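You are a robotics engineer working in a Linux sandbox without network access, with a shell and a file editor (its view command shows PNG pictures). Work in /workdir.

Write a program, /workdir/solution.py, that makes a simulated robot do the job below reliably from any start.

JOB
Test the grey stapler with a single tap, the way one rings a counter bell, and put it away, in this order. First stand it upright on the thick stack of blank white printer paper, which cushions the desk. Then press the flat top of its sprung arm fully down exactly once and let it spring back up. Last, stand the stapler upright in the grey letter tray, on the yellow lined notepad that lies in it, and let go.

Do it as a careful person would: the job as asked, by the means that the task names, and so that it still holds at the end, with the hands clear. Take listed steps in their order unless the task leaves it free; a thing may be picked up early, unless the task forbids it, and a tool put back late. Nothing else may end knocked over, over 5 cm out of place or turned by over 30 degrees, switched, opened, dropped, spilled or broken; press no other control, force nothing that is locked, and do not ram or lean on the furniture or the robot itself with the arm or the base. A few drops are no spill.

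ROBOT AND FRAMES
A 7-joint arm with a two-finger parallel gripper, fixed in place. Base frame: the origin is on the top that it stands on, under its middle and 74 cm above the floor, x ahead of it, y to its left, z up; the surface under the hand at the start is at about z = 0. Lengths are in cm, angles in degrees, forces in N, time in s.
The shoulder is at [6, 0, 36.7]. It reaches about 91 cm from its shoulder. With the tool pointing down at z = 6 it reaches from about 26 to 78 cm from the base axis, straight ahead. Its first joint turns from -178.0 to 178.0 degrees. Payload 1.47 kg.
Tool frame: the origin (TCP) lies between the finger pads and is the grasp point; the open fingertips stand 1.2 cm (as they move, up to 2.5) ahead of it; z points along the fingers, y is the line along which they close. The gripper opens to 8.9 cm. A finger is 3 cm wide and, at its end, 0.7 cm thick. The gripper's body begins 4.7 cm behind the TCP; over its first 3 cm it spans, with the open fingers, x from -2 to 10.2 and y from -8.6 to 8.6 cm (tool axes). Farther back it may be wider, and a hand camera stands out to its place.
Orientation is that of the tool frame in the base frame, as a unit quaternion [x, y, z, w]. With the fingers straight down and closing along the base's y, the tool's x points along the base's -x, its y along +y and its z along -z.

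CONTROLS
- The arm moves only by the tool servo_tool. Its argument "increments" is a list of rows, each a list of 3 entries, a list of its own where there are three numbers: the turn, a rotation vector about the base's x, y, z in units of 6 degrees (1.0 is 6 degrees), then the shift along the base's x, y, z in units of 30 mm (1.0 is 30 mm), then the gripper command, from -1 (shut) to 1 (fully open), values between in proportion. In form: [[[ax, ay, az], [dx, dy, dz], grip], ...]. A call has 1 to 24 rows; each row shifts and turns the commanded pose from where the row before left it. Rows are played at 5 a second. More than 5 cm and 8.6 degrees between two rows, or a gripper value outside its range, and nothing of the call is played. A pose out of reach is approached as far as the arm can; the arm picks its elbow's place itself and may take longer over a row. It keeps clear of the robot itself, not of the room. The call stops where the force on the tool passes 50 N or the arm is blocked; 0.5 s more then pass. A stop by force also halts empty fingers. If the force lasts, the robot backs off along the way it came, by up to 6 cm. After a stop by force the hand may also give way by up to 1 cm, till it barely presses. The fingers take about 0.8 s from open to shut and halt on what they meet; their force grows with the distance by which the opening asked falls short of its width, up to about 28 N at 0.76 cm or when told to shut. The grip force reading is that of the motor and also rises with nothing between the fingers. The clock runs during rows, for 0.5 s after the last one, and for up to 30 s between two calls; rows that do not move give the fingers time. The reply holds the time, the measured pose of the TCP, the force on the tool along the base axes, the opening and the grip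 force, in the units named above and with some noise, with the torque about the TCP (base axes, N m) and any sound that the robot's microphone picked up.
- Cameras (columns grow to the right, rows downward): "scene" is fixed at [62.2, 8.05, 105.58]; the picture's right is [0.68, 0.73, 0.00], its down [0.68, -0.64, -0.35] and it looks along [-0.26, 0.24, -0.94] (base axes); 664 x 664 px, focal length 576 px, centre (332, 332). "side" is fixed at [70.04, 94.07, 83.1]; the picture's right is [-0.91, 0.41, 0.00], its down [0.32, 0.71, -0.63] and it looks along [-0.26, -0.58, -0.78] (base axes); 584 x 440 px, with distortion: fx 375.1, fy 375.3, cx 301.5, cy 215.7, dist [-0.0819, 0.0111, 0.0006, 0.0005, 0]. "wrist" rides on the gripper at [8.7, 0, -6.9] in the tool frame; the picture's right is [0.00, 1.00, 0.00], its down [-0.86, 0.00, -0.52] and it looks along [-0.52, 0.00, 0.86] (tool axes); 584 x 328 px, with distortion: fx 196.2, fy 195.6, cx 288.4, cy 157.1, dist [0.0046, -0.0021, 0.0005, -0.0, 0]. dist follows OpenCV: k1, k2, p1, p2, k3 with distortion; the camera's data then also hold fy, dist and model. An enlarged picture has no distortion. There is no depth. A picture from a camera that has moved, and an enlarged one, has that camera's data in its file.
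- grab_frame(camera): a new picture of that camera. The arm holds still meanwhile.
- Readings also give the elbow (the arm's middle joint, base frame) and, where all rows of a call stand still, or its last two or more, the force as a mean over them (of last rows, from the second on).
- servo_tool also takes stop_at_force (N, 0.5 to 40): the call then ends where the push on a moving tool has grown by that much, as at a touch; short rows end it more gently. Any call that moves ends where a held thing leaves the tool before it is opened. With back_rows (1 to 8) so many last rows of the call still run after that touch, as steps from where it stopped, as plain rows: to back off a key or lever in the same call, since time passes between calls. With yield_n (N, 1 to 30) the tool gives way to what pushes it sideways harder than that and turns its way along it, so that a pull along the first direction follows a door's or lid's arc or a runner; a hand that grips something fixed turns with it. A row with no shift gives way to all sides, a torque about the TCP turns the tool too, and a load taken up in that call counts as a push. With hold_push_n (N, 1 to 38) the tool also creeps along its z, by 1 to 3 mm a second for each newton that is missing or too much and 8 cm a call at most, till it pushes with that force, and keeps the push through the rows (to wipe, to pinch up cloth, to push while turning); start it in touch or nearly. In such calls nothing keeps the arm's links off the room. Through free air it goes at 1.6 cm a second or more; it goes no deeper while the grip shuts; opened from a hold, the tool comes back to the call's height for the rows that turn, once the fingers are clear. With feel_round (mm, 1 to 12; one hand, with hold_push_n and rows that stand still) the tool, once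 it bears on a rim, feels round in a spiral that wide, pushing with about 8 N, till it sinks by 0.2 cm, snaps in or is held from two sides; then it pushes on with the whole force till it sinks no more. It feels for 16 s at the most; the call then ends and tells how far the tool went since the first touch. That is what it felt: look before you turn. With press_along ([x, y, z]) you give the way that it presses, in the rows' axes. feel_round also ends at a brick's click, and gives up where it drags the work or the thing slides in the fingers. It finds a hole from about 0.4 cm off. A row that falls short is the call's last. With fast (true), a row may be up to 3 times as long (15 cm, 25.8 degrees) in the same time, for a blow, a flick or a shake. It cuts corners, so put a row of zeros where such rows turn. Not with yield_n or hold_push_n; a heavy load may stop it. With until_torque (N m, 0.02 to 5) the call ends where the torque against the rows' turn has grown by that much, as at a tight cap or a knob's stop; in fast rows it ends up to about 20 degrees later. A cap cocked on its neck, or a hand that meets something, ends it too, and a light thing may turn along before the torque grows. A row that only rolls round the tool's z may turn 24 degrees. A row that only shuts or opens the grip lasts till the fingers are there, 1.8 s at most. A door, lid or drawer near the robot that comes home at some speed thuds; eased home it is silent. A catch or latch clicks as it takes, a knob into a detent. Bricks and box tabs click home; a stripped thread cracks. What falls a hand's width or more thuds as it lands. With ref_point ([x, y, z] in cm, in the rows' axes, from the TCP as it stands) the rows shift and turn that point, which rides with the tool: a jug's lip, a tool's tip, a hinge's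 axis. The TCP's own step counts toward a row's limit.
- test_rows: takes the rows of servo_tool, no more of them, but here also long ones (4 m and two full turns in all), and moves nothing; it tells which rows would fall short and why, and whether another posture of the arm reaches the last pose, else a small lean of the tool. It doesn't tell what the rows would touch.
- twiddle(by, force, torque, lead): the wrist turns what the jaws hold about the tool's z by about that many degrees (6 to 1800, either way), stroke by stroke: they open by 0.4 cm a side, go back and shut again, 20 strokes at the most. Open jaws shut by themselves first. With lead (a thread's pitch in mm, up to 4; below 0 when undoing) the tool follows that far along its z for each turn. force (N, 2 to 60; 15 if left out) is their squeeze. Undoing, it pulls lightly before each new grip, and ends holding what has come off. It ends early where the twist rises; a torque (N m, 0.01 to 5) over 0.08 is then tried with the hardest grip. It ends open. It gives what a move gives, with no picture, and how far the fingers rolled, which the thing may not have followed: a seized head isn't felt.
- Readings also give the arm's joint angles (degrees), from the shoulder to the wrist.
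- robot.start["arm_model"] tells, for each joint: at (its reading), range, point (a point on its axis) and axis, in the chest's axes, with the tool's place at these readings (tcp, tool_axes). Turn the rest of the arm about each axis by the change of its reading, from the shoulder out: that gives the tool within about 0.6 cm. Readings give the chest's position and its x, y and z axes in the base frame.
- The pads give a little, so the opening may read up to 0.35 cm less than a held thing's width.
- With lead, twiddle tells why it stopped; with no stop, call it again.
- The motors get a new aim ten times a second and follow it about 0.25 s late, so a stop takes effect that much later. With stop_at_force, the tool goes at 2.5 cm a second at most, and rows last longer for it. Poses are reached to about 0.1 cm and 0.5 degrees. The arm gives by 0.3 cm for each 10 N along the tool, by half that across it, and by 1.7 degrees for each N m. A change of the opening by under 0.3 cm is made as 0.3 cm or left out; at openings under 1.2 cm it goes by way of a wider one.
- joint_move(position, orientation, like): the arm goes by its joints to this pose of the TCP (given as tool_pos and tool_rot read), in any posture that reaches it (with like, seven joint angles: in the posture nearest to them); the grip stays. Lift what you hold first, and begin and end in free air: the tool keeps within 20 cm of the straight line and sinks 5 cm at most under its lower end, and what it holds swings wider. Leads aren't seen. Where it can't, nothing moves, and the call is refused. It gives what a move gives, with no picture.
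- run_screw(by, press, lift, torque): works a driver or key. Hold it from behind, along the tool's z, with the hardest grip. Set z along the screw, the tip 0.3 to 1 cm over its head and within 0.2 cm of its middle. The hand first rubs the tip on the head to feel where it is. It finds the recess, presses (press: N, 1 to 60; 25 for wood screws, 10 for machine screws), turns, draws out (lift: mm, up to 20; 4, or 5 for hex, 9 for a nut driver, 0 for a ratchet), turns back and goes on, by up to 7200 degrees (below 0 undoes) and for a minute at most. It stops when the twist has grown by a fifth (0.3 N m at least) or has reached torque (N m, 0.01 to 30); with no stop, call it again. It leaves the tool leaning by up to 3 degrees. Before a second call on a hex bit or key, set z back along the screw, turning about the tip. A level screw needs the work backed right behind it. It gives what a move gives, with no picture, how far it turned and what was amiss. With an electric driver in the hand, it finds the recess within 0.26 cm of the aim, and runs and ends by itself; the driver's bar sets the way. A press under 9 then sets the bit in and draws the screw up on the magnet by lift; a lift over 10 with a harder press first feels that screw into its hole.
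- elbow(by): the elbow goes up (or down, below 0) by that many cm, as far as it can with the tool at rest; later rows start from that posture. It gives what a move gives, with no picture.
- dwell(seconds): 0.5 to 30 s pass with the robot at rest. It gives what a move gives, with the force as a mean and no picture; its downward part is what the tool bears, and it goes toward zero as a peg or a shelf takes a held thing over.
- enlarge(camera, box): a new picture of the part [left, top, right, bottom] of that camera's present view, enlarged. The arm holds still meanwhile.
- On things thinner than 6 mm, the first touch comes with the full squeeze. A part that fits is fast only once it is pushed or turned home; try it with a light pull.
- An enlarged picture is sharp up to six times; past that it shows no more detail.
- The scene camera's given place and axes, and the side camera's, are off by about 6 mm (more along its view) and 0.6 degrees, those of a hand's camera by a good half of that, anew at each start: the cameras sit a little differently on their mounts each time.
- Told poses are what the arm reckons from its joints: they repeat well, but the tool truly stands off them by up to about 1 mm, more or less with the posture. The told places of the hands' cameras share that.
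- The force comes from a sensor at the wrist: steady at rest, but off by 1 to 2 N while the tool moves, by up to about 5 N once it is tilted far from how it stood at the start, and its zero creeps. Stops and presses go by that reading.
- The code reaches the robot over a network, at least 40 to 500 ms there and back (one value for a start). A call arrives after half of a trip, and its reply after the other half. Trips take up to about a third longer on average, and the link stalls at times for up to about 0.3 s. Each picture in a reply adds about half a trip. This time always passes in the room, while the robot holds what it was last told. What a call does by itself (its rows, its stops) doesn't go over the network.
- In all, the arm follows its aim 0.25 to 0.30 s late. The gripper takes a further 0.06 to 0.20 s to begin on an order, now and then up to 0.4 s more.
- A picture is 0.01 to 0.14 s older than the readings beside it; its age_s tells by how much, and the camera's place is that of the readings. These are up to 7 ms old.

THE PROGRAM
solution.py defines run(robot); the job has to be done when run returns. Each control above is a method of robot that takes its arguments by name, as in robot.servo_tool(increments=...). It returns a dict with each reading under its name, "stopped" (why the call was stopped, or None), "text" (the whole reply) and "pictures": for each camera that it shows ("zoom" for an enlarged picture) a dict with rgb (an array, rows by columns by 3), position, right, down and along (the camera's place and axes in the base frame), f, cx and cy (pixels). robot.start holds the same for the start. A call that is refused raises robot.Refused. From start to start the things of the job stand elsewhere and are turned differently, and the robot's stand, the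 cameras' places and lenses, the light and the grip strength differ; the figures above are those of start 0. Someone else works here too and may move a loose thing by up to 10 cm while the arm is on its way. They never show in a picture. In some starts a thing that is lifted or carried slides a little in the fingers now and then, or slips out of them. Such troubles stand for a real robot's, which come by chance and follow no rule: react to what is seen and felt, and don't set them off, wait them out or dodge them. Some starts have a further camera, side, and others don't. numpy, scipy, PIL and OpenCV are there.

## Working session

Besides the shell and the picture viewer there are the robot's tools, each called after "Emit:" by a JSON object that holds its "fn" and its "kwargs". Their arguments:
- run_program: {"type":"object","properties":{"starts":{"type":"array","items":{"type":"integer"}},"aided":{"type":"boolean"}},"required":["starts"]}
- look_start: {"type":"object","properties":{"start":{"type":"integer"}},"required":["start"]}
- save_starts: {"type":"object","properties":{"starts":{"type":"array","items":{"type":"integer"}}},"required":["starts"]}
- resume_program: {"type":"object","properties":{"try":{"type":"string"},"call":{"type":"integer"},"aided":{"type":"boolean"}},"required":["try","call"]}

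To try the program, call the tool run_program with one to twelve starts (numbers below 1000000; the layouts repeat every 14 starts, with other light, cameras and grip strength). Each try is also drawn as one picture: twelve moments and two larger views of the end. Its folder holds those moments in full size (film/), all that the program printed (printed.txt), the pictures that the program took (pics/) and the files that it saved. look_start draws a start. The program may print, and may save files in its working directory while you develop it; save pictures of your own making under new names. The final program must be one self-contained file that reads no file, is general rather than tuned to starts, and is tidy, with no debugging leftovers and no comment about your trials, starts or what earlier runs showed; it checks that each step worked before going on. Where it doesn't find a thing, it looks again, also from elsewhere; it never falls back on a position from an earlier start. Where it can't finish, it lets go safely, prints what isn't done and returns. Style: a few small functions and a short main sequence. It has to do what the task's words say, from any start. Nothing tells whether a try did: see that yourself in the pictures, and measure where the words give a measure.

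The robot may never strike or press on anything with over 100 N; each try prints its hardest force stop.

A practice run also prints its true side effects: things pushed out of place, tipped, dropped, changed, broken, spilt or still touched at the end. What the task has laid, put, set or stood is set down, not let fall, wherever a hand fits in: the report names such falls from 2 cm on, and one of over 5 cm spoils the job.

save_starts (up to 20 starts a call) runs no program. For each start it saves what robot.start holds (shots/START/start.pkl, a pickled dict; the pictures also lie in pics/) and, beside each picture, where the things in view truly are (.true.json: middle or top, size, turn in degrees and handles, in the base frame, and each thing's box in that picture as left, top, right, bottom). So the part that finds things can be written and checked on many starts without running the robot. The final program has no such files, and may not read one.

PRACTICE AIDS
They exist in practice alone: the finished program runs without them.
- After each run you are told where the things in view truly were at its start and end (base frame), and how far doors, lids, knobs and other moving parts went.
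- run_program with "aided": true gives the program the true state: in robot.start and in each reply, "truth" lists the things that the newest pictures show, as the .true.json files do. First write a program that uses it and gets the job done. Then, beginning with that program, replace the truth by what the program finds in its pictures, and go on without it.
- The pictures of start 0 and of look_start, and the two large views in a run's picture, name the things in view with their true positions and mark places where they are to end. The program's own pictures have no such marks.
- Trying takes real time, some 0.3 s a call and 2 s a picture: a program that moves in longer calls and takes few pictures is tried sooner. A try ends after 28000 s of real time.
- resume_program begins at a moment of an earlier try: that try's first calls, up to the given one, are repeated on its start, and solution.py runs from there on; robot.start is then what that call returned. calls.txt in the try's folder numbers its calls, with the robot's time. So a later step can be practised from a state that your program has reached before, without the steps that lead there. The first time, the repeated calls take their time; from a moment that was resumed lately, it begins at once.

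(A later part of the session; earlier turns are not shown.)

Emit:
{"fn": "run_program", "kwargs": {"starts": [100,101,102,103,104,105,106]}}

```text
start 100: the program ran to its end; ended at 130 s after 79 calls; force stops 0; side effects: none; picture: runs/033_start100/film.png
truly, at the start (base frame, cm): stapler middle [43.5, 43.0, 1.6], turned -27.0 degrees; printer paper stack middle [36.9, 22.1, 0.6], turned -35.0 degrees; stapler arm middle [43.7, 42.9, 4.1], turned to -0.0 degrees (shut 0.0, open 9.0); letter tray top [63.6, 49.5, 0.4], turned -135.0 degrees; letter u key middle [49.3, -3.1, 0.9], slid to -0.0 (shut 0.0, open 0.1); letter y key middle [50.5, -1.7, 0.9], slid to -0.0 (shut 0.0, open 0.1); letter g key middle [50.0, 0.6, 0.8], slid to -0.0 (shut 0.0, open 0.1); number seven key middle [51.4, -3.6, 1.0], slid to -0.0 (shut 0.0, open 0.1); letter t key middle [51.7, -0.2, 0.9], slid to -0.0 (shut 0.0, open 0.1); number eight key middle [50.1, -5.1, 1.0], slid to -0.0 (shut 0.0, open 0.1); number six key middle [52.6, -2.2, 1.0], slid to -0.0 (shut 0.0, open 0.1); note sheet middle [43.9, 1.2, 0.9], its own corners [[35.1, -5.2, 0.3], [48.0, -8.9, 1.2], [52.7, 7.6, 1.2], [39.8, 11.3, 0.1]], 100% lying open; letter f key middle [51.2, 2.1, 0.8], slid to -0.0 (shut 0.0, open 0.1); f-seven key middle [51.9, -5.3, 1.1], slid to -0.0 (shut 0.0, open 0.1); f-six key middle [53.1, -3.9, 1.1], slid to -0.0 (shut 0.0, open 0.1); number nine key middle [48.9, -6.5, 1.0], slid to -0.0 (shut 0.0, open 0.1)
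truly, at the end (base frame, cm): stapler middle [62.1, 50.6, 2.8], turned 48.0 degrees; printer paper stack middle [36.9, 22.1, 0.6], turned -35.0 degrees; stapler arm middle [62.2, 50.7, 5.3], turned to -0.0 degrees (shut 0.0, open 9.0); letter tray top [63.6, 49.5, 0.4], turned -135.0 degrees; letter tray middle [63.6, 49.5, 3.3], turned -135.0 degrees; notepad middle [62.9, 50.2, 0.8], turned -132.0 degrees; calculator middle [89.4, 51.3, 1.0], turned -127.0 degrees; control key middle [53.9, 11.3, 0.6], slid to -0.0 (shut 0.0, open 0.1); sticky notes middle [91.9, 37.5, 0.5], turned -140.0 degrees; function key middle [52.5, 9.6, 0.6], slid to -0.0 (shut 0.0, open 0.1); left shift key middle [54.7, 9.3, 0.7], slid to -0.0 (shut 0.0, open 0.1); caps lock key middle [56.5, 8.5, 0.8], slid to -0.0 (shut 0.0, open 0.1); tab key middle [58.1, 7.4, 0.9], slid to -0.0 (shut 0.0, open 0.1); letter z key middle [52.8, 6.9, 0.7], slid to -0.0 (shut 0.0, open 0.1); grave key middle [59.9, 6.6, 1.0], slid to -0.0 (shut 0.0, open 0.1); letter a key middle [54.8, 6.5, 0.8], slid to -0.0 (shut 0.0, open 0.1)
truly, parts that move: stapler arm turns from 0 (shut) to 9 (open) degrees: -0 at the start, -0 to -0 on the way, -0 at the end; letter u key slides from 0 (shut) to 1 (open) mm: -0 at the start, -0 to -0 on the way, -0 at the end; letter y key slides from 0 (shut) to 1 (open) mm: -0 at the start, -0 to -0 on the way, -0 at the end; letter g key slides from 0 (shut) to 1 (open) mm: -0 at the start, -0 to -0 on the way, -0 at the end; number seven key slides from 0 (shut) to 1 (open) mm: -0 at the start, -0 to -0 on the way, -0 at the end; letter t key slides from 0 (shut) to 1 (open) mm: -0 at the start, -0 to -0 on the way, -0 at the end; number eight key slides from 0 (shut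) to 1 (open) mm: -0 at the start, -0 to -0 on the way, -0 at the end; number six key slides from 0 (shut) to 1 (open) mm: -0 at the start, -0 to -0 on the way, -0 at the end

start 101: the program ran to its end; ended at 120 s after 70 calls; force stops 0; side effects: none; picture: runs/033_start101/film.png
truly, at the start (base frame, cm): stapler middle [29.3, 32.0, 1.6], turned 62.0 degrees; printer paper stack middle [50.1, 37.8, 0.6], turned -130.0 degrees; stapler arm middle [29.4, 32.2, 4.1], turned to -0.0 degrees (shut 0.0, open 9.0); letter tray top [67.2, 53.0, 0.4], turned -135.0 degrees; booklet middle [47.8, 6.3, 0.7], its own corners [[38.5, -2.3, 0.3], [39.3, -2.5, 0.5], [44.0, 17.9, 0.1], [43.3, 18.1, 0.0]], 52% lying open; note sheet middle [47.4, 4.7, 0.9], its own corners [[38.6, -1.7, 0.3], [51.5, -5.4, 1.2], [56.3, 11.1, 1.2], [43.3, 14.8, 0.1]], 100% lying open; function key middle [56.1, 13.2, 0.6], slid to -0.0 (shut 0.0, open 0.1)
truly, at the end (base frame, cm): stapler middle [65.2, 53.7, 2.8], turned 47.0 degrees; printer paper stack middle [50.1, 37.8, 0.6], turned -130.0 degrees; stapler arm middle [65.3, 53.8, 5.3], turned to -0.0 degrees (shut 0.0, open 9.0); letter tray top [67.2, 53.0, 0.4], turned -135.0 degrees; letter tray middle [67.2, 53.0, 3.3], turned -135.0 degrees; notepad middle [66.5, 53.8, 0.8], turned -132.0 degrees; control key middle [57.4, 14.8, 0.6], slid to -0.0 (shut 0.0, open 0.1); calculator middle [93.0, 54.8, 1.0], turned -127.0 degrees; function key middle [56.1, 13.2, 0.6], slid to -0.0 (shut 0.0, open 0.1); left shift key middle [58.3, 12.9, 0.7], slid to -0.0 (shut 0.0, open 0.1); caps lock key middle [60.0, 12.0, 0.8], slid to -0.0 (shut 0.0, open 0.1); sticky notes middle [95.5, 41.0, 0.5], turned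 -140.0 degrees; tab key middle [61.6, 11.0, 0.9], slid to -0.0 (shut 0.0, open 0.1); letter z key middle [56.3, 10.5, 0.7], slid to -0.0 (shut 0.0, open 0.1); grave key middle [63.4, 10.1, 1.0], slid to -0.0 (shut 0.0, open 0.1); letter a key middle [58.4, 10.0, 0.8], slid to -0.0 (shut 0.0, open 0.1)
truly, parts that move: stapler arm turns from 0 (shut) to 9 (open) degrees: -0 at the start, -0 to 0.2 on the way, -0 at the end; function key slides from 0 (shut) to 1 (open) mm: -0 at the start, -0 to -0 on the way, -0 at the end; control key slides from 0 (shut) to 1 (open) mm: -0 at the start, -0 to -0 on the way, -0 at the end; left shift key slides from 0 (shut) to 1 (open) mm: -0 at the start, -0 to -0 on the way, -0 at the end; caps lock key slides from 0 (shut) to 1 (open) mm: -0 at the start, -0 to -0 on the way, -0 at the end; tab key slides from 0 (shut) to 1 (open) mm: -0 at the start, -0 to -0 on the way, -0 at the end; letter z key slides from 0 (shut) to 1 (open) mm: -0 at the start, -0 to -0 on the way, -0 at the end; letter a key slides from 0 (shut) to 1 (open) mm: -0 at the start, -0 to -0 on the way, -0 at the end

start 102: the program ran to its end; ended at 119 s after 71 calls; force stops 0; side effects: none; picture: runs/033_start102/film.png
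truly, at the start (base frame, cm): stapler middle [32.5, 20.3, 1.6], turned -97.0 degrees; printer paper stack middle [49.3, 40.0, 0.6], turned -133.0 degrees; stapler arm middle [32.4, 20.2, 4.1], turned to -0.0 degrees (shut 0.0, open 9.0); letter tray top [67.2, 53.0, 0.4], turned -135.0 degrees; letter z key middle [56.3, 10.5, 0.7], slid to -0.0 (shut 0.0, open 0.1); letter s key middle [57.1, 8.5, 0.8], slid to -0.0 (shut 0.0, open 0.1); letter d key middle [55.9, 7.1, 0.8], slid to -0.0 (shut 0.0, open 0.1); left shift key middle [58.3, 12.8, 0.7], slid to -0.0 (shut 0.0, open 0.1); letter a key middle [58.4, 10.0, 0.8], slid to -0.0 (shut 0.0, open 0.1); control key middle [57.4, 14.8, 0.6], slid to -0.0 (shut 0.0, open 0.1); letter f key middle [54.7, 5.6, 0.8], slid to -0.0 (shut 0.0, open 0.1); booklet middle [47.8, 6.3, 0.7], its own corners [[38.5, -2.3, 0.3], [39.3, -2.5, 0.5], [44.0, 17.9, 0.1], [43.3, 18.1, 0.0]], 52% lying open; letter e key middle [57.7, 6.2, 0.9], slid to -0.0 (shut 0.0, open 0.1); letter w key middle [58.9, 7.7, 0.9], slid to -0.0 (shut 0.0, open 0.1); caps lock key middle [60.0, 12.0, 0.8], slid to -0.0 (shut 0.0, open 0.1); letter r key middle [56.5, 4.8, 0.9], slid to -0.0 (shut 0.0, open 0.1)
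truly, at the end (base frame, cm): stapler middle [65.5, 54.1, 2.8], turned -132.0 degrees; printer paper stack middle [49.3, 40.0, 0.6], turned -133.0 degrees; stapler arm middle [65.4, 53.9, 5.3], turned to -0.0 degrees (shut 0.0, open 9.0); letter tray top [67.2, 53.0, 0.4], turned -135.0 degrees; letter tray middle [67.2, 53.0, 3.3], turned -135.0 degrees; notepad middle [66.5, 53.7, 0.8], turned -132.0 degrees; calculator middle [93.0, 54.8, 1.0], turned -127.0 degrees; control key middle [57.4, 14.8, 0.6], slid to -0.0 (shut 0.0, open 0.1); left shift key middle [58.3, 12.8, 0.7], slid to -0.0 (shut 0.0, open 0.1); sticky notes middle [95.5, 41.0, 0.5], turned -140.0 degrees; caps lock key middle [60.0, 12.0, 0.8], slid to -0.0 (shut 0.0, open 0.1); tab key middle [61.6, 11.0, 0.9], slid to -0.0 (shut 0.0, open 0.1); letter z key middle [56.3, 10.5, 0.7], slid to -0.0 (shut 0.0, open 0.1); grave key middle [63.4, 10.1, 1.0], slid to -0.0 (shut 0.0, open 0.1); letter a key middle [58.4, 10.0, 0.8], slid to -0.0 (shut 0.0, open 0.1); letter q key middle [60.1, 9.1, 0.9], slid to -0.0 (shut 0.0, open 0.1)
truly, parts that move: stapler arm turns from 0 (shut) to 9 (open) degrees: -0 at the start, -0 to -0 on the way, -0 at the end; letter z key slides from 0 (shut) to 1 (open) mm: -0 at the start, -0 to -0 on the way, -0 at the end; letter s key slides from 0 (shut) to 1 (open) mm: -0 at the start, -0 to -0 on the way, -0 at the end; letter d key slides from 0 (shut) to 1 (open) mm: -0 at the start, -0 to -0 on the way, -0 at the end; left shift key slides from 0 (shut) to 1 (open) mm: -0 at the start, -0 to -0 on the way, -0 at the end; letter a key slides from 0 (shut) to 1 (open) mm: -0 at the start, -0 to -0 on the way, -0 at the end; control key slides from 0 (shut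) to 1 (open) mm: -0 at the start, -0 to -0 on the way, -0 at the end; letter f key slides from 0 (shut) to 1 (open) mm: -0 at the start, -0 to -0 on the way, -0 at the end

start 103: the program ran to its end; ended at 105 s after 69 calls; force stops 0; side effects: none; picture: runs/033_start103/film.png
truly, at the start (base frame, cm): stapler middle [31.4, 27.2, 1.6], turned -66.0 degrees; printer paper stack middle [48.6, 34.0, 0.6], turned 131.0 degrees; stapler arm middle [31.4, 27.0, 4.1], turned to -0.0 degrees (shut 0.0, open 9.0); letter tray top [67.2, 53.0, 0.4], turned -135.0 degrees
truly, at the end (base frame, cm): stapler middle [65.5, 53.8, 2.8], turned -132.0 degrees; printer paper stack middle [48.6, 34.0, 0.6], turned 131.0 degrees; stapler arm middle [65.5, 53.7, 5.3], turned to -0.0 degrees (shut 0.0, open 9.0); letter tray top [67.2, 53.1, 0.4], turned -135.0 degrees; letter tray middle [67.2, 53.1, 3.3], turned -135.0 degrees; notepad middle [66.5, 53.8, 0.8], turned -132.0 degrees; control key middle [57.4, 14.8, 0.6], slid to -0.0 (shut 0.0, open 0.1); calculator middle [93.0, 54.8, 1.0], turned -127.0 degrees; left shift key middle [58.3, 12.9, 0.7], slid to -0.0 (shut 0.0, open 0.1); caps lock key middle [60.0, 12.0, 0.8], slid to -0.0 (shut 0.0, open 0.1); sticky notes middle [95.5, 41.0, 0.5], turned -140.0 degrees; tab key middle [61.6, 11.0, 0.9], slid to -0.0 (shut 0.0, open 0.1); letter z key middle [56.3, 10.5, 0.7], slid to -0.0 (shut 0.0, open 0.1); grave key middle [63.4, 10.1, 1.0], slid to -0.0 (shut 0.0, open 0.1); letter a key middle [58.4, 10.0, 0.8], slid to -0.0 (shut 0.0, open 0.1); letter q key middle [60.1, 9.2, 0.9], slid to -0.0 (shut 0.0, open 0.1)
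truly, parts that move: stapler arm turns from 0 (shut) to 9 (open) degrees: -0 at the start, -0 to -0 on the way, -0 at the end; control key slides from 0 (shut) to 1 (open) mm: -0 at the start, -0 to -0 on the way, -0 at the end; left shift key slides from 0 (shut) to 1 (open) mm: -0 at the start, -0 to -0 on the way, -0 at the end; caps lock key slides from 0 (shut) to 1 (open) mm: -0 at the start, -0 to -0 on the way, -0 at the end; tab key slides from 0 (shut) to 1 (open) mm: -0 at the start, -0 to -0 on the way, -0 at the end; letter z key slides from 0 (shut) to 1 (open) mm: -0 at the start, -0 to -0 on the way, -0 at the end; grave key slides from 0 (shut) to 1 (open) mm: -0 at the start, -0 to -0 on the way, -0 at the end; letter a key slides from 0 (shut) to 1 (open) mm: -0 at the start, -0 to -0 on the way, -0 at the end

start 104: the program ran to its end; ended at 120 s after 73 calls; force stops 0; side effects: none; picture: runs/033_start104/film.png
truly, at the start (base frame, cm): stapler middle [25.2, 36.1, 1.6], turned -136.0 degrees; printer paper stack middle [38.9, 27.9, 0.6], turned -48.0 degrees; stapler arm middle [25.1, 36.0, 4.1], turned to -0.0 degrees (shut 0.0, open 9.0); letter tray top [63.6, 49.5, 0.4], turned -135.0 degrees; control key middle [53.9, 11.3, 0.6], slid to -0.0 (shut 0.0, open 0.1); left shift key middle [54.7, 9.3, 0.7], slid to -0.0 (shut 0.0, open 0.1); booklet middle [44.2, 2.8, 0.7], its own corners [[35.0, -5.8, 0.3], [35.7, -6.1, 0.5], [40.5, 14.4, 0.1], [39.8, 14.6, 0.0]], 52% lying open; letter z key middle [52.8, 6.9, 0.7], slid to -0.0 (shut 0.0, open 0.1); note sheet middle [43.9, 1.2, 0.9], its own corners [[35.1, -5.2, 0.3], [48.0, -8.9, 1.2], [52.7, 7.6, 1.2], [39.8, 11.3, 0.1]], 100% lying open; caps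 lock key middle [56.5, 8.5, 0.8], slid to -0.0 (shut 0.0, open 0.1); letter a key middle [54.8, 6.5, 0.8], slid to -0.0 (shut 0.0, open 0.1); letter s key middle [53.6, 5.0, 0.8], slid to -0.0 (shut 0.0, open 0.1); letter d key middle [52.4, 3.5, 0.8], slid to -0.0 (shut 0.0, open 0.1); letter f key middle [51.2, 2.1, 0.8], slid to -0.0 (shut 0.0, open 0.1); tab key middle [58.1, 7.4, 0.9], slid to -0.0 (shut 0.0, open 0.1); letter q key middle [56.6, 5.6, 0.9], slid to -0.0 (shut 0.0, open 0.1)
truly, at the end (base frame, cm): stapler middle [62.8, 51.1, 2.8], turned -131.0 degrees; printer paper stack middle [38.9, 27.9, 0.6], turned -48.0 degrees; stapler arm middle [62.7, 51.0, 5.3], turned to -0.0 degrees (shut 0.0, open 9.0); letter tray top [63.6, 49.5, 0.4], turned -135.0 degrees; letter tray middle [63.6, 49.5, 3.3], turned -135.0 degrees; notepad middle [62.9, 50.2, 0.8], turned -132.0 degrees; calculator middle [89.4, 51.3, 1.0], turned -127.0 degrees; control key middle [53.9, 11.3, 0.6], slid to -0.0 (shut 0.0, open 0.1); sticky notes middle [91.9, 37.5, 0.5], turned -140.0 degrees; left shift key middle [54.7, 9.3, 0.7], slid to -0.0 (shut 0.0, open 0.1); caps lock key middle [56.5, 8.5, 0.8], slid to -0.0 (shut 0.0, open 0.1); tab key middle [58.1, 7.4, 0.9], slid to -0.0 (shut 0.0, open 0.1); letter z key middle [52.8, 6.9, 0.7], slid to -0.0 (shut 0.0, open 0.1); grave key middle [59.9, 6.6, 1.0], slid to -0.0 (shut 0.0, open 0.1); letter a key middle [54.8, 6.5, 0.8], slid to -0.0 (shut 0.0, open 0.1); top desk pedestal drawer middle [65.2, 40.8, -23.7], slid to 0.0 (shut 0.0, open 45.5)
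truly, parts that move: stapler arm turns from 0 (shut) to 9 (open) degrees: -0 at the start, -0 to 0.1 on the way, -0 at the end; control key slides from 0 (shut) to 1 (open) mm: -0 at the start, -0 to -0 on the way, -0 at the end; left shift key slides from 0 (shut) to 1 (open) mm: -0 at the start, -0 to -0 on the way, -0 at the end; letter z key slides from 0 (shut) to 1 (open) mm: -0 at the start, -0 to -0 on the way, -0 at the end; caps lock key slides from 0 (shut) to 1 (open) mm: -0 at the start, -0 to -0 on the way, -0 at the end; letter a key slides from 0 (shut) to 1 (open) mm: -0 at the start, -0 to -0 on the way, -0 at the end; letter s key slides from 0 (shut) to 1 (open) mm: -0 at the start, -0 to -0 on the way, -0 at the end; letter d key slides from 0 (shut) to 1 (open) mm: -0 at the start, -0 to -0 on the way, -0 at the end

start 105: the program ran to its end; ended at 122 s after 84 calls; force stops 0; side effects: none; picture: runs/033_start105/film.png
truly, at the start (base frame, cm): stapler middle [51.5, 8.8, 1.6], turned -147.0 degrees; printer paper stack middle [53.7, -6.9, 0.6], turned 87.0 degrees; stapler arm middle [51.4, 8.7, 4.1], turned to -0.0 degrees (shut 0.0, open 9.0); letter tray top [90.0, -5.0, 0.4], turned 180.0 degrees
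truly, at the end (base frame, cm): stapler middle [88.7, -3.6, 2.8], turned -177.0 degrees; printer paper stack middle [53.7, -6.9, 0.6], turned 87.0 degrees; stapler arm middle [88.6, -3.6, 5.3], turned to -0.0 degrees (shut 0.0, open 9.0); letter tray top [90.0, -5.0, 0.4], turned 180.0 degrees; letter tray middle [90.0, -5.0, 3.3], turned 180.0 degrees; notepad middle [90.0, -4.0, 0.8], turned -177.0 degrees; calculator middle [109.5, -22.0, 1.0], turned -172.0 degrees; control key middle [56.1, -25.2, 0.6], slid to -0.0 (shut 0.0, open 0.1); function key middle [53.9, -25.4, 0.6], slid to -0.0 (shut 0.0, open 0.1); left shift key middle [55.3, -27.1, 0.7], slid to -0.0 (shut 0.0, open 0.1); sticky notes middle [101.5, -33.5, 0.5], turned 175.0 degrees; caps lock key middle [55.9, -29.0, 0.8], slid to -0.0 (shut 0.0, open 0.1); tab key middle [56.3, -30.9, 0.9], slid to -0.0 (shut 0.0, open 0.1); letter z key middle [52.2, -27.4, 0.7], slid to -0.0 (shut 0.0, open 0.1); grave key middle [57.0, -32.7, 1.0], slid to -0.0 (shut 0.0, open 0.1); letter a key middle [53.3, -29.2, 0.8], slid to -0.0 (shut 0.0, open 0.1)
truly, parts that move: stapler arm turns from 0 (shut) to 9 (open) degrees: -0 at the start, -0 to 0.1 on the way, -0 at the end; control key slides from 0 (shut) to 1 (open) mm: -0 at the start, -0 to -0 on the way, -0 at the end; function key slides from 0 (shut) to 1 (open) mm: -0 at the start, -0 to -0 on the way, -0 at the end; left shift key slides from 0 (shut) to 1 (open) mm: -0 at the start, -0 to -0 on the way, -0 at the end; caps lock key slides from 0 (shut) to 1 (open) mm: -0 at the start, -0 to -0 on the way, -0 at the end; tab key slides from 0 (shut) to 1 (open) mm: -0 at the start, -0 to -0 on the way, -0 at the end; letter z key slides from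 0 (shut) to 1 (open) mm: -0 at the start, -0 to -0 on the way, -0 at the end; grave key slides from 0 (shut) to 1 (open) mm: -0 at the start, -0 to -0 on the way, -0 at the end

start 106: the program ran to its end; ended at 105 s after 78 calls; force stops 0; side effects: none; picture: runs/033_start106/film.png
truly, at the start (base frame, cm): stapler middle [44.6, 50.4, 1.6], turned -93.0 degrees; printer paper stack middle [54.4, 37.5, 0.6], turned -45.0 degrees; stapler arm middle [44.6, 50.3, 4.1], turned to -0.0 degrees (shut 0.0, open 9.0); letter tray top [70.7, 56.6, 0.4], turned -135.0 degrees; booklet middle [51.3, 9.8, 0.7], its own corners [[42.0, 1.2, 0.3], [42.8, 1.0, 0.5], [47.5, 21.5, 0.1], [46.8, 21.7, 0.0]], 52% lying open; note sheet middle [51.0, 8.3, 0.9], its own corners [[42.2, 1.8, 0.3], [55.1, -1.8, 1.2], [59.8, 14.7, 1.2], [46.9, 18.4, 0.1]], 100% lying open; right arrow key middle [44.8, -1.0, 0.6], slid to -0.0 (shut 0.0, open 0.1); up arrow key middle [47.7, -0.6, 0.7], slid to -0.0 (shut 0.0, open 0.1); right shift key middle [46.3, -2.2, 0.7], slid to -0.0 (shut 0.0, open 0.1); function key middle [59.6, 16.7, 0.6], slid to -0.0 (shut 0.0, open 0.1); quote key middle [49.7, -1.1, 0.8], slid to -0.0 (shut 0.0, open 0.1); letter z key middle [59.8, 14.0, 0.7], slid to -0.0 (shut 0.0, open 0.1); enter key middle [48.1, -3.1, 0.8], slid to -0.0 (shut 0.0, open 0.1); letter f key middle [58.2, 9.2, 0.8], slid to -0.0 (shut 0.0, open 0.1); control key middle [61.0, 18.3, 0.6], slid to -0.0 (shut 0.0, open 0.1); letter d key middle [59.5, 10.6, 0.8], slid to -0.0 (shut 0.0, open 0.1)
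truly, at the end (base frame, cm): stapler middle [68.1, 56.0, 2.8], turned -133.0 degrees; printer paper stack middle [54.4, 37.5, 0.6], turned -45.0 degrees; stapler arm middle [68.0, 55.9, 5.3], turned to -0.0 degrees (shut 0.0, open 9.0); letter tray top [70.7, 56.6, 0.4], turned -135.0 degrees; letter tray middle [70.7, 56.6, 3.3], turned -135.0 degrees; notepad middle [70.0, 57.3, 0.8], turned -132.0 degrees; control key middle [61.0, 18.3, 0.6], slid to -0.0 (shut 0.0, open 0.1); calculator middle [96.5, 58.4, 1.0], turned -127.0 degrees; function key middle [59.6, 16.7, 0.6], slid to -0.0 (shut 0.0, open 0.1); left shift key middle [61.8, 16.4, 0.7], slid to -0.0 (shut 0.0, open 0.1); caps lock key middle [63.6, 15.5, 0.8], slid to -0.0 (shut 0.0, open 0.1); sticky notes middle [99.0, 44.6, 0.5], turned -140.0 degrees; tab key middle [65.2, 14.5, 0.9], slid to -0.0 (shut 0.0, open 0.1); letter z key middle [59.8, 14.0, 0.7], slid to -0.0 (shut 0.0, open 0.1); grave key middle [66.9, 13.7, 1.0], slid to -0.0 (shut 0.0, open 0.1); letter a key middle [61.9, 13.5, 0.8], slid to -0.0 (shut 0.0, open 0.1)
truly, parts that move: stapler arm turns from 0 (shut) to 9 (open) degrees: -0 at the start, -0 to -0 on the way, -0 at the end; right arrow key slides from 0 (shut) to 1 (open) mm: -0 at the start, -0 to -0 on the way, -0 at the end; up arrow key slides from 0 (shut) to 1 (open) mm: -0 at the start, -0 to -0 on the way, -0 at the end; right shift key slides from 0 (shut) to 1 (open) mm: -0 at the start, -0 to -0 on the way, -0 at the end; function key slides from 0 (shut) to 1 (open) mm: -0 at the start, -0 to -0 on the way, -0 at the end; quote key slides from 0 (shut) to 1 (open) mm: -0 at the start, -0 to -0 on the way, -0 at the end; letter z key slides from 0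 (shut) to 1 (open) mm: -0 at the start, -0 to -0 on the way, -0 at the end; enter key slides from 0 (shut) to 1 (open) mm: -0 at the start, -0 to -0 on the way, -0 at the end
```

```bash
cd /workdir; ls runs | tail -12; for d in runs/033_start*; do [ -d "$d" ] && { echo "== $d"; wc -c $d/printed.txt; cat $d/printed.txt; wc -l $d/calls.txt; }; done
```

```text
031_start77
031_start78
031_start79
032_start86
032_start91
033_start100
033_start101
033_start102
033_start103
033_start104
033_start105
033_start106
== runs/033_start100
0 runs/033_start100/printed.txt
79 runs/033_start100/calls.txt
== runs/033_start101
0 runs/033_start101/printed.txt
70 runs/033_start101/calls.txt
== runs/033_start102
0 runs/033_start102/printed.txt
71 runs/033_start102/calls.txt
== runs/033_start103
0 runs/033_start103/printed.txt
69 runs/033_start103/calls.txt
== runs/033_start104
0 runs/033_start104/printed.txt
73 runs/033_start104/calls.txt
== runs/033_start105
0 runs/033_start105/printed.txt
84 runs/033_start105/calls.txt
== runs/033_start106
0 runs/033_start106/printed.txt
78 runs/033_start106/calls.txt
```

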